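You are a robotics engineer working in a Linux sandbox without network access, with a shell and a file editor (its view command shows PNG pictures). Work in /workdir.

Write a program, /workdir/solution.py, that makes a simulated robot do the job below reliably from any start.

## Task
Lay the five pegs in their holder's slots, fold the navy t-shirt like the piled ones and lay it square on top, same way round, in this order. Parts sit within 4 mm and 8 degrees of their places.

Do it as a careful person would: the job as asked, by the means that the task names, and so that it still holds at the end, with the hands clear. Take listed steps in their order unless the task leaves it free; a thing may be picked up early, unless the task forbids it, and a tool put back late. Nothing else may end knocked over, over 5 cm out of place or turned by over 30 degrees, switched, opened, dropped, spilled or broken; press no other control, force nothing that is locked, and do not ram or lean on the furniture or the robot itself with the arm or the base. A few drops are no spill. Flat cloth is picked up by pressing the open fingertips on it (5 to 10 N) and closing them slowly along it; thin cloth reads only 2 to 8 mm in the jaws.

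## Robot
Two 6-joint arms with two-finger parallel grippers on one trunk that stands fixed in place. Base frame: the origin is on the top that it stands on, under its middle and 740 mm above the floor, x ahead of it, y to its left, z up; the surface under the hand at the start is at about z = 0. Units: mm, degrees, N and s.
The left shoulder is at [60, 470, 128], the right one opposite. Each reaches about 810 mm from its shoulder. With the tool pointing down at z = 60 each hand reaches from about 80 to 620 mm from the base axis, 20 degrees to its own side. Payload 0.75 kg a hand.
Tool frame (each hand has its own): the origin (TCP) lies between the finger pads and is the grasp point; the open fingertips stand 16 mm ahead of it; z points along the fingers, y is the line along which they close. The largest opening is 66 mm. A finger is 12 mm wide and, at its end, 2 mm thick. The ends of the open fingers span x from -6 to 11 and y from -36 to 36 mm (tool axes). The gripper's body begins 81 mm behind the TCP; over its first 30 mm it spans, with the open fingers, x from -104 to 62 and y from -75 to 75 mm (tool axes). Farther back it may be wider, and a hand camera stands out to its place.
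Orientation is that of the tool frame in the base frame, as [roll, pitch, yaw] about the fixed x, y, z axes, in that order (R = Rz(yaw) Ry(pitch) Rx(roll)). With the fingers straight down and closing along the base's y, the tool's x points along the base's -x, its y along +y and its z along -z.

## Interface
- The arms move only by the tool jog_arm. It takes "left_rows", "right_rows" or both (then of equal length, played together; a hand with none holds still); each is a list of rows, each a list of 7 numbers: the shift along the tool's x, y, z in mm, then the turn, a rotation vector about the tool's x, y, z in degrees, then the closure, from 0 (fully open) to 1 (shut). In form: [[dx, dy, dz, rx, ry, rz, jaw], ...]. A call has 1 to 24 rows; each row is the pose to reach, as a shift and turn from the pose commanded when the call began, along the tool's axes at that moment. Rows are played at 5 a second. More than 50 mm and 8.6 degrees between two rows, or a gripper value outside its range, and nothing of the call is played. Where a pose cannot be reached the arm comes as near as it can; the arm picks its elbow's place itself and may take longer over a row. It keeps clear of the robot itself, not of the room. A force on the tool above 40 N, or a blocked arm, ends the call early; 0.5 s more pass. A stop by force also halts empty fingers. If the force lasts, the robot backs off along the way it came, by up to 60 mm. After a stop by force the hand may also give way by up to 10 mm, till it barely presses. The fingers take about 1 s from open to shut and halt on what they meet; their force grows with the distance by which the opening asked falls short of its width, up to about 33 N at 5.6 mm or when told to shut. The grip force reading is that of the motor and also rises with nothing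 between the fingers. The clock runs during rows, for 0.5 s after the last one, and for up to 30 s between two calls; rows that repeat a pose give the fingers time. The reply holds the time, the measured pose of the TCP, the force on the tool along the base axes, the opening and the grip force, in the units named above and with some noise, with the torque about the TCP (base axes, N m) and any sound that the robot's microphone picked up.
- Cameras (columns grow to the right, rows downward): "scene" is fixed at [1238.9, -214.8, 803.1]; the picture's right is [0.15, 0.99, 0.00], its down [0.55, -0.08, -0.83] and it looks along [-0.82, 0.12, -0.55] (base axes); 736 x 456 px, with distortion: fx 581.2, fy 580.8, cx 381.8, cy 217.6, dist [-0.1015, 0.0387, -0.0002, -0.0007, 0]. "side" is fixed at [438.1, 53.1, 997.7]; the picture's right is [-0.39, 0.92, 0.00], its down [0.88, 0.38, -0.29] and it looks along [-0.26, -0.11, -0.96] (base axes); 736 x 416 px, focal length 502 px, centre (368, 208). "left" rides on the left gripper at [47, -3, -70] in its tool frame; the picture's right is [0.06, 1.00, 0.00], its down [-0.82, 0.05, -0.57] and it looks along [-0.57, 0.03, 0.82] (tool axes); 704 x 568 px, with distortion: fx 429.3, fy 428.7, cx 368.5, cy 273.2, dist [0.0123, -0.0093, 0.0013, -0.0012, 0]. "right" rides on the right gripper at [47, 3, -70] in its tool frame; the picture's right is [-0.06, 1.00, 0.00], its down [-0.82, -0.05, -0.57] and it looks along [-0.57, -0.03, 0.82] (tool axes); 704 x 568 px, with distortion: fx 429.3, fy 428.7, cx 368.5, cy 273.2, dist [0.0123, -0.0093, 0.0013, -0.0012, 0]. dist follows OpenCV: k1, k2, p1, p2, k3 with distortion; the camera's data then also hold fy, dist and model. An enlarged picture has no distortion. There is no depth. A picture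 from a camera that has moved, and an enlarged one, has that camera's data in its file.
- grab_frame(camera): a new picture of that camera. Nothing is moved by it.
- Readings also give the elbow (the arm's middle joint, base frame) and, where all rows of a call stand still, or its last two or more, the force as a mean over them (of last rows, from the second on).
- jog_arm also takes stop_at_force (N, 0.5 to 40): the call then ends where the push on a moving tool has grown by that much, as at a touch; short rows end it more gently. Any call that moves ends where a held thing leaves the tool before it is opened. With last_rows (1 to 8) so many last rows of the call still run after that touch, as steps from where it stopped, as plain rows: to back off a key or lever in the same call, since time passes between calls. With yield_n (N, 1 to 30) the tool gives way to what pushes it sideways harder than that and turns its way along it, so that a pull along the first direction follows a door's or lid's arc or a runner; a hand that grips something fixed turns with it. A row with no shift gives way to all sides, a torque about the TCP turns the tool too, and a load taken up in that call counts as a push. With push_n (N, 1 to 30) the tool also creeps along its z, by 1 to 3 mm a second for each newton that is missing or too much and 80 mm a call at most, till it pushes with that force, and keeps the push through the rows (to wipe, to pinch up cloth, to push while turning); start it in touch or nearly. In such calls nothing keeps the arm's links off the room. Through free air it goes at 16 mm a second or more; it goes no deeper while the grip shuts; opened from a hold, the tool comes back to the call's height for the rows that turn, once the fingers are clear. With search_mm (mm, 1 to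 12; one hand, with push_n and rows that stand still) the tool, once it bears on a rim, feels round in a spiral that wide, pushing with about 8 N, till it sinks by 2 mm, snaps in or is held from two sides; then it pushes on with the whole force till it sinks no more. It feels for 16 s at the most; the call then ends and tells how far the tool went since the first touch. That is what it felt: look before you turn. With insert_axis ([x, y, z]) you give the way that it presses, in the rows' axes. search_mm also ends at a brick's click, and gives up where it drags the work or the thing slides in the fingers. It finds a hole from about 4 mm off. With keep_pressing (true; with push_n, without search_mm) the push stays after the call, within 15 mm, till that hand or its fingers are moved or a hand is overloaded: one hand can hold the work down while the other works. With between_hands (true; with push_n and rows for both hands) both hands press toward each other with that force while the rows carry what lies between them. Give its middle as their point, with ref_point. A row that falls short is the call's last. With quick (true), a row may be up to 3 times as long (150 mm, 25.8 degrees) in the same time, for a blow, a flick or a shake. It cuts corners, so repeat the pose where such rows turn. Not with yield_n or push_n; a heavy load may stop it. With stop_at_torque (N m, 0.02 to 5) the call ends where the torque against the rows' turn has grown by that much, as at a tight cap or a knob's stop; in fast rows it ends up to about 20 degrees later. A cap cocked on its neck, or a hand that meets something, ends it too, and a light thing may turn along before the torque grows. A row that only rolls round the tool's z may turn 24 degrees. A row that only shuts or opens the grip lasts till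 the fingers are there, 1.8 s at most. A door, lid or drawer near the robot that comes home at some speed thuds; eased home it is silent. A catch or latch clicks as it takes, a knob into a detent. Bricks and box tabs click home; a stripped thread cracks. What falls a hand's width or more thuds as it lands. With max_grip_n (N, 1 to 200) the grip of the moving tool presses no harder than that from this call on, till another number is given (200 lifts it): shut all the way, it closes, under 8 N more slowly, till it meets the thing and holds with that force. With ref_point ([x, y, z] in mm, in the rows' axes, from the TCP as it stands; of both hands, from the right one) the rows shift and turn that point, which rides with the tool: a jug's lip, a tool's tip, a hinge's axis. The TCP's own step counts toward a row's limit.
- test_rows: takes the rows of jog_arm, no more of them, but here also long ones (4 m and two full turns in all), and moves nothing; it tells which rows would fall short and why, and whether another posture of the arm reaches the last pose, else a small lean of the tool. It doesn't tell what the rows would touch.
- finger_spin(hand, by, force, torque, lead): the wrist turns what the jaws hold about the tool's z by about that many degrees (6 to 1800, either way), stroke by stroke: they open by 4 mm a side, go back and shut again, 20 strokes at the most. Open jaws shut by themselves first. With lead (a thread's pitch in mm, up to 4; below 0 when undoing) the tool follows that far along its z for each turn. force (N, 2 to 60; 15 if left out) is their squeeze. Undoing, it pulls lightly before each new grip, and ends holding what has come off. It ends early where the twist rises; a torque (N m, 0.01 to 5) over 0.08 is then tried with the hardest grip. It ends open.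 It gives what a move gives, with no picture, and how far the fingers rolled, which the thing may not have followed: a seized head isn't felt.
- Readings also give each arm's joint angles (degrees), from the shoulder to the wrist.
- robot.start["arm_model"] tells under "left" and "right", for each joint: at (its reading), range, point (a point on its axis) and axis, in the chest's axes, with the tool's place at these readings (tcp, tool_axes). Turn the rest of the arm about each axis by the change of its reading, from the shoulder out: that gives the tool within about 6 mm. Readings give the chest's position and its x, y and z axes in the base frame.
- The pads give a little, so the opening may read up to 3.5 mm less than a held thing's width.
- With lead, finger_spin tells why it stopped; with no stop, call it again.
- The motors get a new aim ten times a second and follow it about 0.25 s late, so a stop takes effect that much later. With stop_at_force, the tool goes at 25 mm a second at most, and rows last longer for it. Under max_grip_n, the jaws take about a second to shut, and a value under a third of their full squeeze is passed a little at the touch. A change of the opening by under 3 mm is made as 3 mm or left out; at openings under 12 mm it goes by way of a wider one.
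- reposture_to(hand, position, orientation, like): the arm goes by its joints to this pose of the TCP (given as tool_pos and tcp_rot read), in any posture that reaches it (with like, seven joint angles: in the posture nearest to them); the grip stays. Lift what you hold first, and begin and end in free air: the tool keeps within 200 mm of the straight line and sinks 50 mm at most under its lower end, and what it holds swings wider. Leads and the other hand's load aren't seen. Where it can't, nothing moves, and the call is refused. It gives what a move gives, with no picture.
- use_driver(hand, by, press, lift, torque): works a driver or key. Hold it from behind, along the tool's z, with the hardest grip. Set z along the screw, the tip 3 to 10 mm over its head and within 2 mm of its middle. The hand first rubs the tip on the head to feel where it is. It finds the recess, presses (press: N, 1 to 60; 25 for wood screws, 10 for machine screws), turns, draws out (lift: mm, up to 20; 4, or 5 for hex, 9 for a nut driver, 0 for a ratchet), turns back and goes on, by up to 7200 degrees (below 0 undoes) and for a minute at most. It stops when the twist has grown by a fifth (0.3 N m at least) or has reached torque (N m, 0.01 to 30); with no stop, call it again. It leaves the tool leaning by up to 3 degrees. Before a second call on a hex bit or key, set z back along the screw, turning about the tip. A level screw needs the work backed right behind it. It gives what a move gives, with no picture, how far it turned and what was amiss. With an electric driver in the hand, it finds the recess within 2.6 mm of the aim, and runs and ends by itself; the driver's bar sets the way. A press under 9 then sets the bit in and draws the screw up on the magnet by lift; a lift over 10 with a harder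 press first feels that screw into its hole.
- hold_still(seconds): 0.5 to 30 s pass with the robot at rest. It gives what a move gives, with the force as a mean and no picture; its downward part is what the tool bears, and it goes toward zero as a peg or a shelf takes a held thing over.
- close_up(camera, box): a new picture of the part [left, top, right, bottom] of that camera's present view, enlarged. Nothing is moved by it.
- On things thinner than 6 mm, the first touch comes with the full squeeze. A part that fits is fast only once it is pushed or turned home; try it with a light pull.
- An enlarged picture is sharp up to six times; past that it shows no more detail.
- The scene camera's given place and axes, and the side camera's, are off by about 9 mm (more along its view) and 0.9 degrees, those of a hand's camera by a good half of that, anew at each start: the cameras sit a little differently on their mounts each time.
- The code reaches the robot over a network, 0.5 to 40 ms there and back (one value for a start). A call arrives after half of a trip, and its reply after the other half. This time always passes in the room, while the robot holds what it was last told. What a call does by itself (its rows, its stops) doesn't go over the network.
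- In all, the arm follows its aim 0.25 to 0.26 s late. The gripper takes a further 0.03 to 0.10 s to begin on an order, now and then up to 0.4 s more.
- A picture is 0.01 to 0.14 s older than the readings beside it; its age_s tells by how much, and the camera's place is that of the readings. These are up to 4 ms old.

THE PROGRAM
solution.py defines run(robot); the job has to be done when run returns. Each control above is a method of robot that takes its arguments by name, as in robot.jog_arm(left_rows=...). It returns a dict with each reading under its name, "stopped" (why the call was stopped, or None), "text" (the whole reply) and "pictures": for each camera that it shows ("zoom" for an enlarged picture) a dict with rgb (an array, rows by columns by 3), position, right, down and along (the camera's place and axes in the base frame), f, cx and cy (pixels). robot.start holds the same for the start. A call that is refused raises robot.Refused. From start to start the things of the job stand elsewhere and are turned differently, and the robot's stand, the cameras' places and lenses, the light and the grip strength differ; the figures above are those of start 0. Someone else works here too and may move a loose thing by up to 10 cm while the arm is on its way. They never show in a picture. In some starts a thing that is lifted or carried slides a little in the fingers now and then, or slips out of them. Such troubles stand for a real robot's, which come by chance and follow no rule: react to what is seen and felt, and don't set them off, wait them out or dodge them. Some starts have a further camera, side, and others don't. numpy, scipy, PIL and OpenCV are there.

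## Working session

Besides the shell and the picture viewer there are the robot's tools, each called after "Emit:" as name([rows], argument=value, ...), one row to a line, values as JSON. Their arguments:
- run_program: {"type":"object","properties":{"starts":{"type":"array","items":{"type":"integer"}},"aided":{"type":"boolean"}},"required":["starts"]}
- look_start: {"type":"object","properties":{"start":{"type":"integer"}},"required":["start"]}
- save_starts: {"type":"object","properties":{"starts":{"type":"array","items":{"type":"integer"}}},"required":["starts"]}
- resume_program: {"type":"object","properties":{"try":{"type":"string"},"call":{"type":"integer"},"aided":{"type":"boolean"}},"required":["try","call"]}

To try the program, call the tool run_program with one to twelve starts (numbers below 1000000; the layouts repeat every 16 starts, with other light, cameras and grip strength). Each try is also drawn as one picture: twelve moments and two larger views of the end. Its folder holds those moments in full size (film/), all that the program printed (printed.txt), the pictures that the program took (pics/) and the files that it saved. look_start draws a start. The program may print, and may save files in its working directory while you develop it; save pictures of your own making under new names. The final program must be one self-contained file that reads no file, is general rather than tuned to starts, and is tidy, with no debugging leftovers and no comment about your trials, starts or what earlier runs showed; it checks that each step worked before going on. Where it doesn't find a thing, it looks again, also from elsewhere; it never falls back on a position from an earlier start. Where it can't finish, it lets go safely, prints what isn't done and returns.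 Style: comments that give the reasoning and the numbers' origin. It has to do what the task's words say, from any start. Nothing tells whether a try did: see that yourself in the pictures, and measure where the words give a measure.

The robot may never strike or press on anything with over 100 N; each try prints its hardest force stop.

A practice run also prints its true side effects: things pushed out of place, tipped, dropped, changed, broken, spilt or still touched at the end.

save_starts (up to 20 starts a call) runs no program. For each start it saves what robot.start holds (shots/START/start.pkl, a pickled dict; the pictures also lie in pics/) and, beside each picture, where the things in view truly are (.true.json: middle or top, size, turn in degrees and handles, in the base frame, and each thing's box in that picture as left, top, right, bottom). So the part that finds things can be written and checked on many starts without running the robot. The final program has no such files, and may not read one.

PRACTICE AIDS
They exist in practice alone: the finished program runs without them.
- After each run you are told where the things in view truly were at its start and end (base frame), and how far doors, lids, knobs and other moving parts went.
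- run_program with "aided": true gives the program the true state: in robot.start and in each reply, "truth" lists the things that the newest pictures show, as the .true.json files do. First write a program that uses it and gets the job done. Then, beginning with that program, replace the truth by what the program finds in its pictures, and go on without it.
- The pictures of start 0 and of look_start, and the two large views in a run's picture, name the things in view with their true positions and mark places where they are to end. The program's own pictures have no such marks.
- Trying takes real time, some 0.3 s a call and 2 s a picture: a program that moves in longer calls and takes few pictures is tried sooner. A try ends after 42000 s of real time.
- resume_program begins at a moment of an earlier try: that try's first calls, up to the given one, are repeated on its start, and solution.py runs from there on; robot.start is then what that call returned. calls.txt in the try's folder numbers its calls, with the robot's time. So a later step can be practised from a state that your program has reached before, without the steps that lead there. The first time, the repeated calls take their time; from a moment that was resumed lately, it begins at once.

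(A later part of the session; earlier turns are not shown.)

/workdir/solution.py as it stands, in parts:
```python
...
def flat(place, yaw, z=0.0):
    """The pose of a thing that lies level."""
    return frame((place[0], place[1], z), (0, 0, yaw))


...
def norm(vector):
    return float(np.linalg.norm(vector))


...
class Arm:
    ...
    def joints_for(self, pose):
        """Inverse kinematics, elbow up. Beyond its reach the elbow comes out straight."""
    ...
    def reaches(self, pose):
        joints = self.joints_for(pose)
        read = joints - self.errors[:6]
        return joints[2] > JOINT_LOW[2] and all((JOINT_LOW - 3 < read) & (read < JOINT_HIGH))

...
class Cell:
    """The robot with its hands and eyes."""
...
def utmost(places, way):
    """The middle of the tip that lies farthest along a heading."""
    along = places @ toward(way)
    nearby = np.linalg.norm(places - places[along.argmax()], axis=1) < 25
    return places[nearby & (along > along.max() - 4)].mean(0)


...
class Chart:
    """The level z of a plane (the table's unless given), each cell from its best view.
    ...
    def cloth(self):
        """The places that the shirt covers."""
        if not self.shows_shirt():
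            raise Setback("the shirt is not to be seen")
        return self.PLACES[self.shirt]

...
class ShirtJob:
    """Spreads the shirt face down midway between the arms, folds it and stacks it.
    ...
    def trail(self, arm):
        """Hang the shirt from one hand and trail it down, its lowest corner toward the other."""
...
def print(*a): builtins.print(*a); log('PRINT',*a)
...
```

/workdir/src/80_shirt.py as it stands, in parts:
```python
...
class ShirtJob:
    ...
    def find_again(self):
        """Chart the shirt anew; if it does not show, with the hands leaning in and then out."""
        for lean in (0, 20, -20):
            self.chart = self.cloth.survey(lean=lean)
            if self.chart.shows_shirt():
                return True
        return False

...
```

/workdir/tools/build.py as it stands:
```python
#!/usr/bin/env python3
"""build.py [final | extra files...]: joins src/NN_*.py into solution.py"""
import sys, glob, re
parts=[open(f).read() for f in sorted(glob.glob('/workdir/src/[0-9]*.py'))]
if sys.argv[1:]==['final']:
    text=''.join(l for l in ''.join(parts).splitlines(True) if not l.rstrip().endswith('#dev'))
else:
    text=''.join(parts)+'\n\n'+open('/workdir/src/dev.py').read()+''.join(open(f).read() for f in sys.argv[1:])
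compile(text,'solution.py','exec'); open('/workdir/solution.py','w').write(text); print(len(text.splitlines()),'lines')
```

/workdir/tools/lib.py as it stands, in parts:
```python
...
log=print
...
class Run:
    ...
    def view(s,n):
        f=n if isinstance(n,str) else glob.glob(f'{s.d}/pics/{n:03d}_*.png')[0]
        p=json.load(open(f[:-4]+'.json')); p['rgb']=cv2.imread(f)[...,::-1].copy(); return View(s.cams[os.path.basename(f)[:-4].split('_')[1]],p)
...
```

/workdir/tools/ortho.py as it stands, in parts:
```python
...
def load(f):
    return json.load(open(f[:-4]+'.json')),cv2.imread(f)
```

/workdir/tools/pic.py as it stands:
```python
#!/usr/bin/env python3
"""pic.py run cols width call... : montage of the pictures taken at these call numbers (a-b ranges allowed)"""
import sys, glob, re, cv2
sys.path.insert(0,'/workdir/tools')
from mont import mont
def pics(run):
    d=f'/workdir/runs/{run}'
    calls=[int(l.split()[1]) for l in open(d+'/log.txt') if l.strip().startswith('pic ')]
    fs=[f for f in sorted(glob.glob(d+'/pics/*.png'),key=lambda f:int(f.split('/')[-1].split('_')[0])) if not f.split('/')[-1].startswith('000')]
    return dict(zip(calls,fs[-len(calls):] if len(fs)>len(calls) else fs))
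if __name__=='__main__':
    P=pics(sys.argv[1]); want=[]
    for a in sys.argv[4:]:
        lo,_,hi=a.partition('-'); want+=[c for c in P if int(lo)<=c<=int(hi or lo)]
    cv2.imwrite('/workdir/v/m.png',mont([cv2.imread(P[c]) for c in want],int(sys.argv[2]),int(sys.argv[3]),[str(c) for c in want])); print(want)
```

```bash
cd /workdir; cat src/50_pegs.py; cat tools/lib.py; cat tools/lint.py
```

```text
# ---------------------------------------------------------------------- pegs

class PegJob:
    """Lays the pegs in the slots with the right hand; the left hands on what only it reaches.

    A slot leaves a peg 1.6 mm on each side and 1.9 mm at each end, and no room for fingers.
    """

    GRIP_HEIGHT = 7.5  # the fingertips take only the peg's upper half
    GRIP_OFFSET = 6.0  # toward the camera, which then sees both ends of the peg
    TILT = 12.0  # with the prongs 7 mm down in a slot the fingertips are still above its rim
    SIDE_LOOKS = ((200, -100), (480, -100), (480, -400), (250, -300), (250, 150), (480, 150),
                  (300, 380))

    def __init__(self, cell):
        self.cell, self.hands, self.eyes = cell, cell.hands, cell.eyes
        self.right = cell.right
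        self.holder = self.eyes.holder()
        self.filled = [False] * len(SLOT_OFFSETS)
        self.loose, self.askew = [], []  # the poses of pegs off the slots, and half in them
        self.scene = None
        self.tried = []  # where pegs have been reached for, so that others go first next time

    def run(self):
        """True once a look shows a peg down in each slot."""
        setbacks = 0
        for _ in range(25):
            try:
                self.survey()
                if all(self.filled):
                    return True
                self.move_one()
                setbacks = 0
            except Setback as setback:
                print("Pegs:", setback)
                self.cell.let_go()
                setbacks += 1
                if setbacks > 4:
                    break
        return False

    # ---- looking

    def slot(self, number, turn=0):
        return nudged(self.holder, (0, SLOT_OFFSETS[number], SLOT_FLOOR, 0, 0, turn))

    def over_holder(self, place, margin=0.0):
        local = carry(inverse(self.holder), at_height(place, 0))[:2]
        return bool(np.all(np.abs(local) < HOLDER_SIZE / 2 + margin))

    def survey(self):
        """Find the holder, the slots that are filled and the pegs that are still loose."""
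        places = itertools.cycle(self.SIDE_LOOKS)
        for attempt in range(10):
            views = None if self.holder is None else self.inspect_slots()
            if views:
                break
            if attempt % 3 == 0:
                self.cell.rest(*self.hands.both)
                found = find_holder(self.eyes.look("scene"), sizes=(8, 8, 8, 1.5, 1.5, 5))
            else:
                found = find_holder(self.cell.look_at(next(places), 260))
            self.holder = found and flat(found[0][:2, 3], yaw_of(found[0]))
        else:
            raise Setback("the holder is not to be seen")
        if all(self.filled):
            return
        self.loose = list(self.askew)
        self.scene = self.eyes.look("scene")
        for view in views + [self.scene]:
            self.note_pegs(view)
        for place in self.SIDE_LOOKS:
            if self.loose:
                return
            self.note_pegs(self.cell.look_at(place, 260), least=0.3)
        if not self.loose:
            raise Setback("no loose peg is to be seen")

    def inspect_slots(self):
        """View the holder from two sides, or from all four if a peg seems to sit high.

        Each view is placed by the holder itself. Returns none if that has gone.
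        """
        self.cell.rest(self.cell.left)
        views = []
        yaws = sorted((yaw_of(self.holder) + turn for turn in range(0, 360, 90)),
                      key=lambda yaw: abs(wrap(yaw - self.right.aim["yaw"])))
        for yaw in yaws:
            centre = self.holder[:2, 3]
            pose_step = vantage(self.right, centre, 170, wrap(yaw - self.right.bearing(centre)))
            if not pose_step:
                continue
            view = self.cell.view_from(self.right, pose_step)
            seen = self.sight_holder(view)
            if seen is None:
                continue
            if not views or norm(seen[:2, 3] - centre) > 6:
                views, self.holder = [], flat(seen[:2, 3], yaw_of(seen))
            view.pose = self.holder @ inverse(seen) @ view.pose
            views.append(view)
            if len(views) > 1:
                pegs = [self.peg_in_slot(views, number) for number in range(len(self.filled))]
                self.filled = [seated for _, _, seated in pegs]
                self.askew = [pose for pose, seen, seated in pegs if seen > 0.75 and not seated]
                log("filled", self.filled, self.holder[:3, 3], round(yaw_of(self.holder), 1), truth_slots())  #dev
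                if all(seated or pose is None for pose, _, seated in pegs):
                    break
        return views if len(views) > 1 else None

    def sight_holder(self, view):
        """The holder's pose in a view, turned so that its slots keep their numbers."""
        sizes = (4, 4, 3, 0.5, 0.5, 2)
        found = fit_holder(view, self.holder, sizes) or find_holder(view, self.holder)
        if not found:
            return None
        return nudged(found[0], (0, 0, 0, 0, 0, 180 * (found[0][:2, 0] @ self.holder[:2, 0] < 0)))

    def peg_in_slot(self, views, number):
        """The pose of a slot's peg, the share of it that is seen, and whether it is seated."""
        slot = self.slot(number)
        patches = [PegPatch(view, carry(slot, (0, 0, PEG_TOP)), 60, lowest=10) for view in views]
        patches = [patch for patch in patches if patch.judge(slot)[0] > 0.25]
        if len(patches) < 2:
            return None, 0, False
        pose = max((fit_peg(patches, self.slot(number, turn), (4, 4, 4, 0, 6, 6))
                    for turn in (0, 180)),
                   key=lambda pose: sum(sum(patch.judge(pose)) for patch in patches))
        ends = carry(inverse(slot) @ pose, [(-38, 0, 0), (38, 0, 0)])
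        seen = np.mean([patch.judge(pose)[0] for patch in patches])
        log("  slot", number, round(seen, 2), ends[0], ends[1])  #dev
        # An end on the rim is 7.4 mm up; seated, a peg rocks by 1.6 mm on its spring.
        return pose, seen, seen > 0.55 and np.all(np.abs(ends) < [(42.5, 4, 4.2), (42.5, 9, 4.2)])

    def pegs_in(self, view, least):
        """The pegs in a view, but for those that are seated."""
        taken = [self.slot(number)[:2, 3] for number in np.flatnonzero(self.filled)]
        for pose, _ in find_pegs(view, least):
            if self.over_holder(pose[:2, 3], 15):
                # It lies between the holder's floor and its rim, not on the table.
                height = (SLOT_FLOOR + RIM) / 2
                place = view.locate(view.project(carry(pose, (0, 0, 10))), height + 10)[0]
                if self.over_holder(place):
                    if view is self.scene:
                        continue  # too slanting a view to tell a seated peg from another
                    pose = flat(place, yaw_of(pose), height)
            if all(norm(pose[:2, 3] - place) > 14 for place in taken):
                yield pose

    def note_pegs(self, view, least=0.5):
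        for pose in self.pegs_in(view, least):
            if all(norm(pose[:2, 3] - other[:2, 3]) > 14 for other in self.loose):
                self.loose.append(pose)

    def peg_in_hand(self, view, expected):
        """The peg's pose in the tool frame, or None if the picture does not make it plain."""
        if not 12 < view.camera.arm.width < 24:
            raise Setback("the fingers hold no peg")
        pose = view.tool @ expected
        patch = PegPatch(view, carry(pose, (0, 0, 10)), pale=True)
        for _ in range(3):
            pose = fit_peg([patch], pose, (8, 1, 3, 0.5, 5, 2))
        seen, clear = patch.judge(pose)
        change = inverse(view.tool @ expected) @ pose
        log("  in hand", round(seen, 2), round(clear, 2), change[:3, 3], turn_of(change))  #dev
        # Wood in shadow looks a little orange, and may draw the fit out of place. So a pose
        # that is far from the expected one has to stand out more clearly than one that is near.
        needed = 0.8 if norm(change[:3, 3]) < 5 and norm(turn_of(change)) < 6 else 0.895
        return inverse(view.tool) @ pose if seen > 0.72 and clear > needed else None

    # ---- choosing

    def best_grip(self, arm, peg):
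        """The cheapest way to take the peg across its waist, as (cost, yaw, pitch, roll).

        A lean along the peg does no harm; one across it rolls the peg in the fingers.
        """
        place = peg[:2, 3]
        grips = sorted((abs(pitch + 1) + 3 * abs(roll) + abs(wrap(yaw - arm.bearing(place))) / 40,
                        yaw, pitch, roll)
                       for yaw in (yaw_of(peg), yaw_of(peg) + 180)
                       for pitch in range(-35, 36, 5) for roll in range(-15, 16, 5))
        for cost, yaw, pitch, roll in grips:
            lean = pitch * toward(yaw) + roll * toward(yaw + 90)
            grip_place = place - self.GRIP_OFFSET * toward(yaw)
            if all(arm.reaches(tool_pose(at_height(grip_place, z), yaw, lean)) for z in (3, 40)):
                return cost, yaw, pitch, roll
        return None

    def move_one(self):
        def trouble(peg):
            tries = sum(norm(peg[:2, 3] - place) < 20 for place in self.tried)
            return tries - self.over_holder(peg[:2, 3]), norm(peg[:2, 3] - self.holder[:2, 3])
        peg = min(self.loose, key=trouble)
        self.tried.append(peg[:2, 3])
        grips = {arm: self.best_grip(arm, peg) for arm in self.hands.both}
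        costs = {arm: grip[0] + (22 if arm is self.cell.left else 0)
                 for arm, grip in grips.items() if grip}
        if not costs:
            raise Setback("a peg is out of reach")
        arm = min(costs, key=costs.get)
        log("peg", peg[:3, 3], round(yaw_of(peg)), arm.name, grips[arm])  #dev
        self.cell.rest(self.hands.other(arm))
        expected = self.pick(arm, peg)
        held = self.peg_in_hand(self.eyes.look(arm.name), expected)
        # A peg that is badly held, or by the left hand, is laid down and taken anew.
        if held is None or arm is not self.right or not self.seat(held):
            self.lay_aside(arm, expected if held is None else held, peg)

    def slot_path(self, held, number, turn):
        """The tool's poses to look at the slot, hover over it, dip into it and slide home.

        The prongs go in first, 6 mm clear of the slot's end, and then slide up to that end;
        from there the nose cannot miss.
        """
        def tool(gap, height):
            prongs = frame((gap - SLOT_SIZE[0] / 2, 0, RIM - SLOT_FLOOR + height),
                           (0, -self.TILT, 0))
            return (self.slot(number, turn) @ prongs @ frame((PEG_LENGTH / 2, 0, -PEG_BOTTOM))
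                    @ inverse(held))
        hover = tool(6, 5)
        look = hover.copy()
        look[:3, 3] += (carry(self.slot(number), (0, 0, RIM - SLOT_FLOOR))
                        - carry(hover, TIP + 60 * SIGHT_LINE))
        return look, hover, tool(6, -5.5), tool(0, -5.5)

    def choose_slot(self, held):
        """An empty slot and the way round that the hand reaches with least roll of the wrist."""
        choices = []
        for number, turn in itertools.product(range(len(self.filled)), (0, 180)):
            tools = self.slot_path(held, number, turn)
            roll = abs(self.right.joints_for(tools[-1])[5])
            if not self.filled[number] and roll < 155 and all(map(self.right.reaches, tools)):
                choices.append((roll // 30, number, turn))
        return min(choices)[1:] if choices else None

    def near_cloth(self, places, radius):
        ring = radius * np.array([(0, 0)] + [toward(angle) for angle in range(0, 360, 30)])
        grid = at_height(np.asarray(places)[:, None, :2] + ring, 10)
        return self.scene.sample(self.scene.navy, grid).max(1) > 0.5

    # ---- handling

    def pick(self, arm, peg):
        """Take the peg; returns the pose that it should now have in the tool frame."""
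        self.hands.go(arm, self.cell.rise_step(arm))
        for _ in range(3):
            grip = self.best_grip(arm, peg)
            if not grip:
                raise Setback("a peg is out of reach")
            _, yaw, pitch, roll = grip
            lean = pitch * toward(yaw) + roll * toward(yaw + 90)
            # The hand stands off along its line of sight, which keeps the peg in view.
            sight = tool_pose((0, 0, 0), yaw, lean)[:3, :3] @ SIGHT_LINE
            back = peg[:3, 3] - 70 * sight
            high = at_height(back, 130 if norm(back[:2] - arm.tip[:2]) > 60 else back[2])
            self.hands.go(arm, step(high, yaw, lean, FULL_OPENING), step(back), step(rows=1))
            seen = self.sight_peg(arm, peg)
            stayed = (norm(seen[:2, 3] - peg[:2, 3]) < 20
                      and abs(wrap(yaw_of(seen) - yaw_of(peg), 180)) < 15)
            peg = seen
            if stayed:
                break
        yaw += wrap(yaw_of(peg) - yaw, 180)
        lean = pitch * toward(yaw) + roll * toward(yaw + 90)
        height = RIM + 2.5 if self.over_holder(peg[:2, 3], 12) else self.GRIP_HEIGHT
        grip_point = at_height(peg[:2, 3] - self.GRIP_OFFSET * toward(yaw), height)
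        # 32 mm leaves 7 mm on each side, and keeps off what lies next to the peg.
        self.hands.go(arm, step(grip_point + (0, 0, 18), yaw, lean, 32), stride=25)
        self.hands.settle(arm, 2.0)
        self.hands.go(arm, step(grip_point, rows=2))
        self.hands.settle(arm, 2.2, tries=2)
        self.hands.go(arm, step(opening=0))
        expected = inverse(tool_pose(arm.tip, yaw, pitch * toward(yaw))) @ peg
        expected[1, 3] = 0
        self.hands.go(arm, step(grip_point + (0, 0, 40)), stride=20)
        return expected

    def sight_peg(self, arm, peg):
        view = self.eyes.look(arm.name)
        if self.over_holder(peg[:2, 3]):  # where its image may merge with its neighbours'
            patch = PegPatch(view, carry(peg, (0, 0, PEG_TOP)), 60, lowest=10)
            seen = fit_peg([patch], peg, (4, 4, 0, 0, 0, 6))
            log("  askew", seen[:3, 3], round(yaw_of(seen), 1), patch.judge(seen), truth_near(seen))  #dev
            if patch.judge(seen)[0] > 0.7:
                return seen
        pegs = list(self.pegs_in(view, least=0.3))
        if not pegs:
            raise Setback("a peg is no longer where it was")
        seen = min(pegs, key=lambda pose: norm(pose[:2, 3] - peg[:2, 3]))
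        log("  sighted", seen[:3, 3], round(yaw_of(seen), 1), truth_near(seen))  #dev
        return seen

    def travel(self, arm, tool):
        """Carry the peg low, so that it cannot fall far; 115 mm clears the heaped shirt."""
        end = step_to(tool)
        line = np.linspace(arm.aim["tip"][:2], end["tip"][:2], 30)
        line = line[np.linalg.norm(line - line[0], axis=1) > 40]
        height = 115 if len(line) and self.near_cloth(line, 30).any() else 58
        over = dict(end, tip=at_height(end["tip"], max(height, end["tip"][2])))
        self.hands.go(arm, step(at_height(arm.aim["tip"], height)), over, end, step(rows=1),
                      stride=30)

    def lay_aside(self, arm, held, peg):
        """Lay the peg on another clear spot, from which the right hand takes it upright."""
        spots = np.array(list(itertools.product(range(170, 460, 30), range(-340, 61, 30))), float)
        spots = spots[~self.near_cloth(spots, 35) & ~self.near_cloth(spots, 70)]
        spots = [spot for spot in spots if not self.over_holder(spot, 55)
                 and 220 < norm(spot - self.right.shoulder[:2]) < 560]
        spots.sort(key=lambda spot: norm(spot - peg[:2, 3])
                   + sum(20 * max(0, 85 - norm(spot - loose[:2, 3])) for loose in self.loose))
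        yaw = yaw_of(arm.pose @ held)
        for spot, turn in itertools.product(spots, sorted(range(-180, 180, 30), key=abs)):
            above, down = (flat(spot, yaw + turn, z) @ inverse(held) for z in (20, 2))
            if arm.reaches(above) and arm.reaches(down):
                break
        else:
            raise Setback("there is no clear spot for a peg")
        log("  aside", spot)  #dev
        self.travel(arm, above)
        if arm.width < 12:
            raise Setback("a peg slipped out of the fingers")
        self.hands.settle(arm, 3)
        self.hands.go(arm, step_to(down), step(rows=2), stride=10)
        self.hands.go(arm, step(opening=34))
        self.hands.go(arm, self.cell.rise_step(arm, 60))

    def seat(self, held):
        """Put the held peg in a slot. False if it is still in the fingers."""
        arm = self.right
        for _ in range(4):
            choice = self.choose_slot(held)
            if not choice:
                return False
            # One camera sees both peg and holder, so its own errors drop out.
            self.travel(arm, self.slot_path(held, *choice)[0])
            view = self.eyes.look(arm.name)
            seen = self.peg_in_hand(view, held)
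            held = held if seen is None else seen
            holder = self.sight_holder(view)
            if holder is None:
                log("  holder not seen")  #dev
                return False
            moved = norm(holder[:2, 3] - self.holder[:2, 3]) > 12
            log("  holder", (inverse(self.holder) @ holder)[:3, 3], turn_of(inverse(self.holder) @ holder))  #dev
            self.holder = flat(holder[:2, 3], yaw_of(holder), holder[2, 3])
            if not moved and self.dip(*self.slot_path(held, *choice)[1:]):
                return True
        return False

    def dip(self, hover, inside, home):
        """Lower the prongs into the slot and let go. False if they land on its rim."""
        arm = self.right
        for _ in range(2):
            self.hands.go(arm, step_to(hover), stride=12)
            self.hands.settle(arm, 0.7, tries=5, axes=hover[:3, 1])
            self.hands.go(arm, step_to(inside), stride=4)
            log("  dip", arm.miss() @ hover[:3, :3], arm.miss()[2].round(1))  #dev
            if arm.miss()[2] > 3.3 or norm(arm.miss()) > 4.5:  # the soft arm also yields aside
                continue
            self.hands.go(arm, step_to(home), stride=4)
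            held_width = arm.width
            self.hands.go(arm, step(opening=held_width + 9))
            # Fingers that cannot open are wedged in the slot, and would lift the holder.
            if arm.width > held_width + 5:
                self.hands.go(arm, self.cell.rise_step(arm, 55), stride=15)
                return True
            log("  wedged")  #dev
            self.hands.go(arm, step(opening=0))
            break
        self.hands.go(arm, step_to(hover), stride=12)
        return False


import sys, glob, pickle, json, time, os
sys.path.insert(0,'/workdir/tools')
from mont import mont
exec(''.join(open(f).read() for f in sorted(glob.glob('/workdir/src/[0-8]*.py'))))
np.set_printoptions(precision=1,suppress=True,linewidth=200)
log=print
_d=open('/workdir/src/dev.py').read(); exec(_d[_d.index('def chart_picture'):_d.index('def log_chart')])
def log_chart(*a): pass
class Run:
    def __init__(s,d,state='state'):
        s.d=f'/workdir/runs/{d}'; s.st=pickle.load(open(f'{s.d}/{state}.pkl' if '/' not in state else f'/workdir/runs/{state}.pkl','rb')); start=pickle.load(open('/workdir/shots/0/start.pkl','rb')); s.cams={}
        for n,c in s.st['cams'].items():
            arm=None
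            if n!='scene': arm=Arm(n,start); arm.__dict__.update(s.st['arms'][n])
            cam=s.cams[n]=Camera(n,arm); cam.errors[:]=c['errors']; cam.wood_samples=c['wood_samples']; cam.fingers=c['fingers']
    def files(s,cam=''): return sorted(glob.glob(f'{s.d}/pics/*{cam}.png'))
    def view(s,n):
        f=n if isinstance(n,str) else glob.glob(f'{s.d}/pics/{n:03d}_*.png')[0]
        p=json.load(open(f[:-4]+'.json')); p['rgb']=cv2.imread(f)[...,::-1].copy(); return View(s.cams[os.path.basename(f)[:-4].split('_')[1]],p)
def rectify(v,pose,z,half=(60,100),res=6):
    g=np.stack(np.meshgrid(np.arange(-half[1],half[1],1/res),np.arange(-half[0],half[0],1/res)),-1)[...,::-1]
    return v.sample(v.rgb[...,::-1],carry(pose,at_height(g,z))).clip(0,255).astype('u1')
#!/usr/bin/env python3
"""duplicate methods, unknown names/attributes, wrong argument counts, unused things, long lines"""
import ast,sys,builtins,collections
src=open('/workdir/solution.py').read(); T=ast.parse(src); defs=collections.defaultdict(list); attrs=set(); names=set(dir(builtins))
for c in ast.walk(T):
    if isinstance(c,ast.ClassDef):
        seen=set()
        for f in c.body:
            if isinstance(f,ast.FunctionDef):
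                if f.name in seen: print('DUP',c.name,f.name)
                seen.add(f.name); defs[f.name].append((f,not any(getattr(d,'id','')=='staticmethod' for d in f.decorator_list)))
    if isinstance(c,(ast.FunctionDef,ast.ClassDef)): names.add(c.name); attrs.add(c.name)
    if isinstance(c,ast.Name) and isinstance(c.ctx,ast.Store): names.add(c.id); attrs.add(c.id)
    if isinstance(c,ast.arg): names.add(c.arg)
    if isinstance(c,ast.alias): names.add(c.asname or c.name)
    if isinstance(c,ast.ExceptHandler) and c.name: names.add(c.name)
    if isinstance(c,ast.Attribute) and isinstance(c.ctx,ast.Store): attrs.add(c.attr)
top={f.name:f for f in T.body if isinstance(f,ast.FunctionDef)}
def fits(f,skip,c):
    if any(isinstance(a,ast.Starred) for a in c.args) or any(k.arg is None for k in c.keywords): return True
    A=[a.arg for a in f.args.args][skip:]; need=A[:len(A)-len(f.args.defaults)]; kw=[k.arg for k in c.keywords]
    return (len(c.args)<=len(A) or f.args.vararg) and all(n in kw for n in need[len(c.args):]) and (f.args.kwarg or all(k in A+[a.arg for a in f.args.kwonlyargs] for k in kw))
used=set()
for c in ast.walk(T):
    if isinstance(c,ast.Name) and isinstance(c.ctx,ast.Load):
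        used.add(c.id)
        if c.id not in names: print('NAME',c.id,c.lineno)
    if isinstance(c,ast.Attribute):
        if isinstance(c.ctx,ast.Load): used.add(c.attr)
        b=ast.unparse(c.value)
        if b.split('.')[-1] in('self','cloth','cell','hands','pile','arm','eyes','chart','job','Pile','Chart') and c.attr not in attrs and not c.attr.startswith('__'): print('ATTR',b,c.attr,c.lineno)
    if isinstance(c,ast.Call):
        if isinstance(c.func,ast.Attribute) and c.func.attr in defs and ast.unparse(c.func.value).split('.')[-1] in('self','cloth','cell','hands','pile','arm','eyes','chart','job','holder','view'):
            if not any(fits(f,m,c) for f,m in defs[c.func.attr]): print('ARGS',c.func.attr,c.lineno)
        if isinstance(c.func,ast.Name) and c.func.id in top and not fits(top[c.func.id],0,c): print('ARGS',c.func.id,c.lineno)
if 'all' in sys.argv:
    for n in [*defs,*top,*[a for a in attrs if a.isupper()]]:
        if n not in used and not n.startswith('__') and n!='run': print('UNUSED',n)
    for i,l in enumerate(src.split('\n')):
        if len(l)>100: print('LONG',i+1,len(l))
```

```bash
cd /workdir; python3 tools/build.py final && python3 tools/lint.py all; grep -n -i "dev\|log(\|truth\|pickle\|open(" solution.py | grep -v "np.log" ; cat > tools/t_mock.py <<'EOF'
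exec(open('/workdir/tools/lib.py').read())
from pic import pics
import re
exec(open('/workdir/solution.py').read())
def make(name,seq):
    r=Run(name,'room'); P=pics(name); it=iter(seq)
    class R: start=pickle.load(open('/workdir/shots/0/start.pkl','rb')); Refused=KeyError
    cell=Cell(R); cell.eyes.look=lambda n: r.view(P[next(it)])
    def play(rows,options):
        for arm in rows[0]:
            arm.command,arm.aim=rows[-1][arm]; arm.joints=arm.joints_for(arm.command); arm.width=max(4,float(arm.aim['opening']))
            print('   ',arm.name,len(rows),arm.aim['tip'],arm.reaches(arm.command))
        return True
    cell.hands._play=play
    return cell
def last_pics(name,key):
    last=[]
    for l in open(f'/workdir/runs/{name}/log.txt'):
        m=re.match(r'    pic (\d+)',l)
        if m: last.append(int(m[1]))
        if l.startswith(key): yield last[-3:],l
first=next(last_pics('071_start46','table'))[0]
cell=make('071_start46',first+[528,532,528,560]); job=ShirtJob(cell,np.eye(4)); print('front',job.front)
job.pile.pose=flat((330,500),0); cell.right.aim['opening']=np.array(0.); job.trail(cell.right)
first=next(last_pics('071_start57','table'))[0]; gone=list(last_pics('071_start57','PRINT Shirt: the shirt is not'))[3][0]
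cell=make('071_start57',first+gone*3+first); job=ShirtJob(cell,np.eye(4)); print('front',job.front,job.find_again(),job.find_again())
# where the scene camera alone puts the loose end, against hand and scene together
for name in ('071_start46','071_start51'):
    r=Run(name,'room'); P=pics(name); out=[]
    for L,l in last_pics(name,'  corner'):
        if '[330.' in l and '10.]' in l:
            s=1 if 'left' in l else -1; sh=np.array([60,470*s]); p=np.array(re.findall(r'-?\d+\.\d*',l)[2:4],float)
            out.append((round(norm(utmost(Chart([r.view(P[L[-1]])]).cloth(),90*s)-sh)),round(norm(p-sh))))
    print(name,out)
EOF
time python3 tools/t_mock.py
```

```text
2345 lines
    left 16 [335. 225. 360.] True
    right 16 [ 335. -225.  360.] True
front 564.0
    right 24 [330. 120. 600.] True
    right 1 [330. 120. 600.] True
    right 22 [ 330. -335.  330.] True
    right 24 [330. 120. 600.] False
    right 2 [330. 120. 600.] True
    right 22 [ 330.  -256.9  253.1] True
    left 16 [335. 225. 360.] True
    right 16 [ 335. -225.  360.] True
    left 4 [335. 225. 360.] True
    right 4 [ 335. -225.  360.] True
    left 6 [335. 225. 360.] True
    right 6 [ 335. -225.  360.] True
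    left 9 [335. 225. 360.] True
    right 9 [ 335. -225.  360.] True
    left 6 [335. 225. 360.] True
    right 6 [ 335. -225.  360.] True
front 566.0 False True
071_start46 [(524, 524), (487, 487), (648, 644), (580, 580), (720, 722), (581, 579), (535, 536), (592, 593), (578, 576), (658, 656), (737, 737), (694, 721), (653, 652), (650, 639), (594, 597), (667, 672), (606, 604), (594, 593), (743, 743), (746, 744), (686, 685), (631, 630), (592, 591), (568, 567)]
071_start51 [(563, 562), (712, 711), (543, 548), (618, 608), (610, 606)]
real	0m5.888s
user	0m4.053s
sys	0m0.795s
```

```bash
cd /workdir; cp solution.py exp/final_073.py; cp -r src src_bak_073; md5sum solution.py
```

```text
b3c10bec5444e456162119ac2509bfa3  solution.py
```

Emit:
run_program(starts=[64,65,66,67,68,69,70,71,72,73,74,75], aided=false)

```text
start 64: the simulator could not run this start; take another

start 65: the simulator could not run this start; take another

start 66: the program ran to its end; ended at 955 s after 520 calls; force stops 0; side effects: none; picture: runs/073_start66/film.png
truly, at the start (base frame, mm): peg holder middle [372.0, -128.0, 8.0], turned -8.0 degrees; line peg middle [491.0, -22.0, 8.0], turned -139.0 degrees; line peg middle [487.0, 121.0, 8.0], turned 126.0 degrees; line peg middle [197.0, -183.0, 8.0], turned 112.0 degrees; line peg middle [384.0, 21.0, 8.0], turned -39.0 degrees; line peg middle [238.0, 124.0, 8.0], turned 122.0 degrees; navy t-shirt middle [327.0, 300.0, 26.0], its own corners (two of the hem, then the upper outer ends) [[382.0, 323.0, 6.0], [356.0, 276.0, 2.0], [317.0, 333.0, 1.0], [331.0, 154.0, 7.0]], the middle of its top edge [288.0, 261.0, 2.0], 20% lying open; piled t-shirt middle [303.0, 590.0, 31.0], turned 106.0 degrees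; piled t-shirt middle [290.0, 588.0, 10.0], turned 103.0 degrees
truly, at the end (base frame, mm): peg holder middle [369.0, -125.0, 8.0], turned -12.0 degrees; line peg middle [383.0, -62.0, 14.0], turned 171.0 degrees; line peg middle [363.0, -156.0, 14.0], turned -7.0 degrees; line peg middle [376.0, -95.0, 14.0], turned -15.0 degrees; line peg middle [367.0, -127.0, 14.0], turned 171.0 degrees; line peg middle [356.0, -189.0, 14.0], turned -9.0 degrees; navy t-shirt middle [307.0, 583.0, 57.0], its own corners (two of the hem, then the upper outer ends) [[219.0, 533.0, 53.0], [176.0, 655.0, 49.0], [269.0, 560.0, 46.0], [251.0, 598.0, 55.0]], the middle of its top edge [193.0, 560.0, 43.0], 26% lying open; piled t-shirt middle [305.0, 588.0, 31.0], turned 101.0 degrees; piled t-shirt middle [293.0, 583.0, 10.0], turned 99.0 degrees
Pegs: the fingers hold no peg
Shirt: the shirt hangs rolled up
All done.

start 67: the program ran to its end; ended at 1756 s after 966 calls; force stops 0; side effects: none; picture: runs/073_start67/film.png
truly, at the start (base frame, mm): peg holder middle [198.0, -179.0, 8.0], turned -139.0 degrees; line peg middle [472.0, 63.0, 8.0], turned -109.0 degrees; line peg middle [285.0, -34.0, 8.0], turned 39.0 degrees; line peg middle [451.0, -217.0, 8.0], turned -175.0 degrees; line peg middle [340.0, 57.0, 8.0], turned -174.0 degrees; line peg middle [382.0, -120.0, 8.0], turned -122.0 degrees; navy t-shirt middle [361.0, 252.0, 26.0], its own corners (two of the hem, then the upper outer ends) [[416.0, 276.0, 6.0], [390.0, 229.0, 2.0], [351.0, 285.0, 1.0], [365.0, 106.0, 7.0]], the middle of its top edge [322.0, 213.0, 2.0], 21% lying open
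truly, at the end (base frame, mm): peg holder middle [194.0, -180.0, 8.0], turned -140.0 degrees; line peg middle [153.0, -130.0, 14.0], turned -137.0 degrees; line peg middle [237.0, -230.0, 14.0], turned 44.0 degrees; line peg middle [195.0, -183.0, 14.0], turned -138.0 degrees; line peg middle [175.0, -156.0, 14.0], turned -137.0 degrees; line peg middle [215.0, -204.0, 14.0], turned -144.0 degrees; navy t-shirt middle [325.0, 539.0, 55.0], its own corners (two of the hem, then the upper outer ends) [[189.0, 484.0, 52.0], [244.0, 640.0, 55.0], [273.0, 532.0, 47.0], [296.0, 562.0, 55.0]], the middle of its top edge [201.0, 553.0, 46.0], 28% lying open; piled t-shirt middle [318.0, 537.0, 31.0], turned 78.0 degrees; piled t-shirt middle [311.0, 548.0, 10.0], turned 76.0 degrees
Shirt: the shirt hangs rolled up
Shirt: the shirt hangs rolled up
Shirt: the shirt's sleeves are not to be found
Shirt: the shirt hangs rolled up
Shirt: the shirt hangs rolled up
All done.

start 68: the simulator could not run this start; take another

start 69: the simulator could not run this start; take another

start 70: the program ran to its end; ended at 1497 s after 789 calls; force stops 0; side effects: none; picture: runs/073_start70/film.png
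truly, at the start (base frame, mm): peg holder middle [275.0, -200.0, 8.0], turned -81.0 degrees; line peg middle [514.0, -169.0, 8.0], turned -54.0 degrees; line peg middle [507.0, -84.0, 8.0], turned 7.0 degrees; line peg middle [409.0, 28.0, 8.0], turned 178.0 degrees; line peg middle [177.0, -65.0, 8.0], turned 168.0 degrees; line peg middle [306.0, 43.0, 8.0], turned -86.0 degrees; navy t-shirt middle [375.0, 271.0, 26.0], its own corners (two of the hem, then the upper outer ends) [[434.0, 280.0, 6.0], [396.0, 241.0, 2.0], [373.0, 306.0, 1.0], [340.0, 129.0, 7.0]], the middle of its top edge [326.0, 244.0, 2.0], 20% lying open
truly, at the end (base frame, mm): peg holder middle [275.0, -194.0, 8.0], turned -83.0 degrees; line peg middle [342.0, -186.0, 14.0], turned 98.0 degrees; line peg middle [276.0, -195.0, 14.0], turned 97.0 degrees; line peg middle [245.0, -199.0, 14.0], turned 95.0 degrees; line peg middle [209.0, -204.0, 14.0], turned -81.0 degrees; line peg middle [306.0, -191.0, 14.0], turned -85.0 degrees; navy t-shirt middle [378.0, 619.0, 56.0], its own corners (two of the hem, then the upper outer ends) [[271.0, 544.0, 45.0], [270.0, 679.0, 49.0], [348.0, 582.0, 47.0], [317.0, 634.0, 56.0]], the middle of its top edge [263.0, 593.0, 45.0], 26% lying open; piled t-shirt middle [373.0, 619.0, 31.0], turned 103.0 degrees; piled t-shirt middle [357.0, 614.0, 10.0], turned 102.0 degrees
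Shirt: the shirt does not lie square on the pile
Shirt: the shirt does not lie flat
All done.

start 71: the simulator could not run this start; take another

start 72: the simulator could not run this start; take another

start 73: the simulator could not run this start; take another

start 74: the simulator could not run this start; take another

start 75: the simulator could not run this start; take another
```

```bash
cd /workdir; md5sum solution.py; ls -d runs/073*; for d in runs/073*; do echo $d $(ls $d | tr '\n' ' ') $(ls $d/pics 2>/dev/null | wc -l) $(stat -c %y $d | cut -c12-19) $(tail -1 $d/calls.txt 2>/dev/null | cut -c1-80); done; df -h /workdir | tail -1; free -g | head -2
```

```text
b3c10bec5444e456162119ac2509bfa3  solution.py
runs/073_start64
runs/073_start65
runs/073_start66
runs/073_start67
runs/073_start68
runs/073_start69
runs/073_start70
runs/073_start71
runs/073_start72
runs/073_start73
runs/073_start74
runs/073_start75
runs/073_start64 pics printed.txt solution.py 78 20:08:30
runs/073_start65 pics printed.txt solution.py 64 20:08:17
runs/073_start66 calls.txt film film.png pics printed.txt solution.py 284 21:36:05 520 954.6 s jog_arm
runs/073_start67 calls.txt film film.png pics printed.txt solution.py 562 23:11:47 966 1755.9 s jog_arm
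runs/073_start68 pics printed.txt solution.py 70 20:08:19
runs/073_start69 pics printed.txt solution.py 70 20:08:20
runs/073_start70 calls.txt film film.png pics printed.txt solution.py 438 22:43:17 789 1496.7 s jog_arm
runs/073_start71 pics printed.txt solution.py 64 20:08:29
runs/073_start72 pics printed.txt solution.py 70 20:08:20
runs/073_start73 pics printed.txt solution.py 68 20:08:30
runs/073_start74 pics printed.txt solution.py 64 20:08:18
runs/073_start75 pics printed.txt solution.py 82 20:08:19
/dev/vda        252G  7.2G   74G   9% /
               total        used        free      shared  buff/cache   available
Mem:               3           0           3           0           0           3
```

View /workdir/runs/073_start66/film.png

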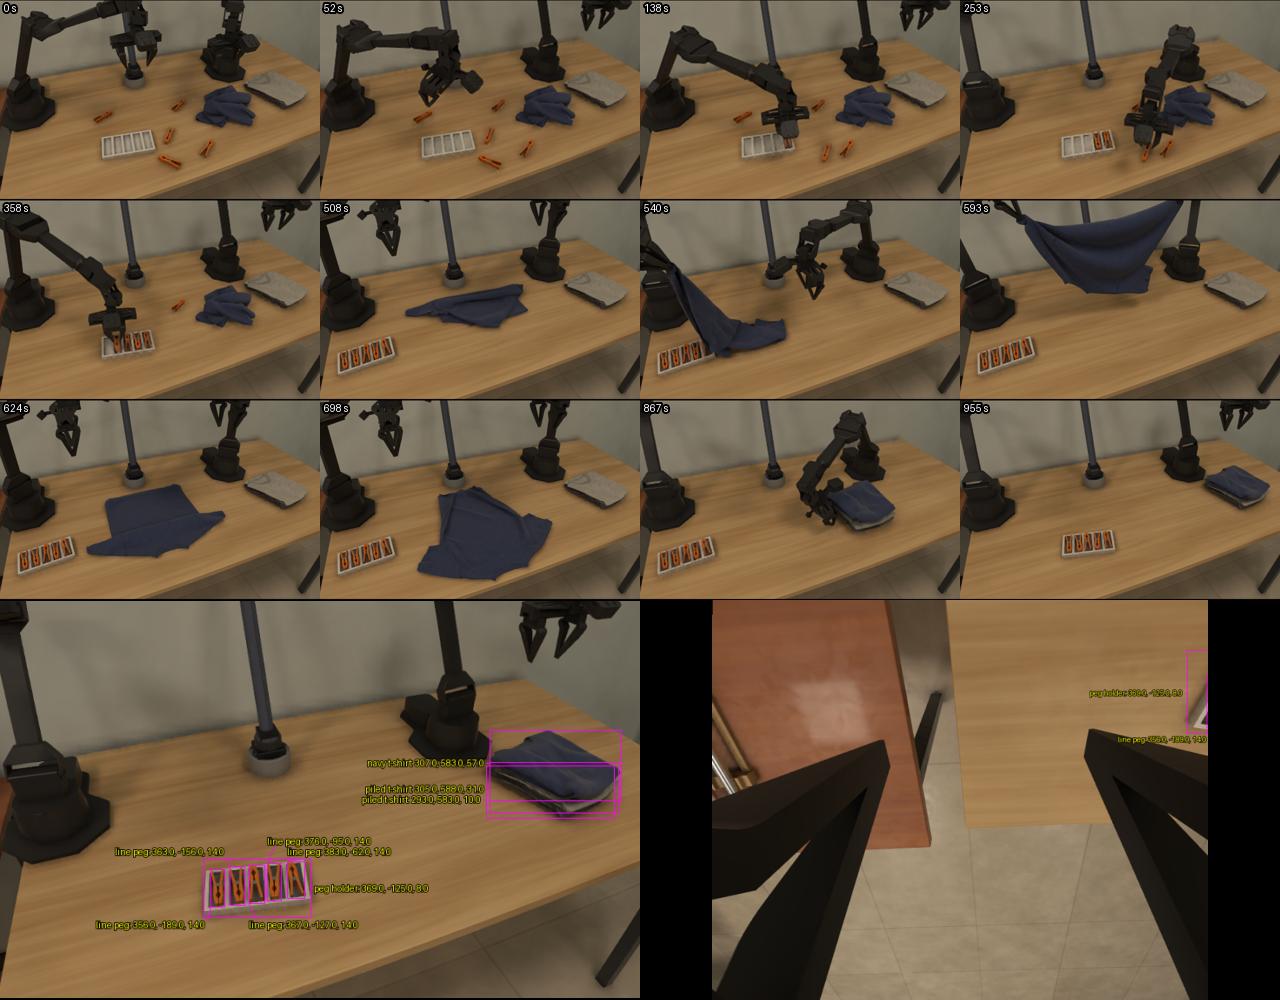

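```bash
cd /workdir; for d in runs/073*; do echo $d "$(wc -c < $d/printed.txt)" $(ls -t --time-style=+%T -l $d/pics/*.png | head -3 | awk '{print $6,$7}' | sed 's#runs/073_start../pics/##'); done; dmesg 2>/dev/null | tail -5; uptime; for s in 66 67 70; do echo $s; ls -tr --time-style=+%T -l runs/073_start$s/pics/*.png | awk 'NR%6==0 && NR<70{printf "%s ",$6}'; echo; done; ls -tr --time-style=+%T -l runs/071_start43/pics/*.png | awk 'NR%6==0 && NR<70{printf "%s ",$6}'
```

```text
runs/073_start64 38 00:00:00 000_left.png 00:00:00 000_right.png 00:00:00 000_scene.png
runs/073_start65 0 00:00:00 000_left.png 00:00:00 000_right.png 00:00:00 000_scene.png
runs/073_start66 73 00:00:00 000_left.png 00:00:00 000_right.png 00:00:00 000_scene.png
runs/073_start67 189 00:00:00 000_left.png 00:00:00 000_right.png 00:00:00 000_scene.png
runs/073_start68 0 00:00:00 000_left.png 00:00:00 000_right.png 00:00:00 000_scene.png
runs/073_start69 0 00:00:00 000_left.png 00:00:00 000_right.png 00:00:00 000_scene.png
runs/073_start70 94 00:00:00 000_left.png 00:00:00 000_right.png 00:00:00 000_scene.png
runs/073_start71 0 00:00:00 000_left.png 00:00:00 000_right.png 00:00:00 000_scene.png
runs/073_start72 0 00:00:00 000_left.png 00:00:00 000_right.png 00:00:00 000_scene.png
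runs/073_start73 0 00:00:00 000_left.png 00:00:00 000_right.png 00:00:00 000_scene.png
runs/073_start74 0 00:00:00 000_left.png 00:00:00 000_right.png 00:00:00 000_scene.png
runs/073_start75 30 00:00:00 000_left.png 00:00:00 000_right.png 00:00:00 000_scene.png
 23:28:36 up 16:25,  0 users,  load average: 0.00, 0.00, 0.00
66
00:00:00 00:00:00 00:00:00 00:00:00 00:00:00 00:00:00 00:00:00 00:00:00 00:00:00 00:00:00 00:00:00 
67
00:00:00 00:00:00 00:00:00 00:00:00 00:00:00 00:00:00 00:00:00 00:00:00 00:00:00 00:00:00 00:00:00 
70
00:00:00 00:00:00 00:00:00 00:00:00 00:00:00 00:00:00 00:00:00 00:00:00 00:00:00 00:00:00 00:00:00 
00:00:00 00:00:00 00:00:00 00:00:00 00:00:00 00:00:00 00:00:00 00:00:00 00:00:00 00:00:00 00:00:00 
```

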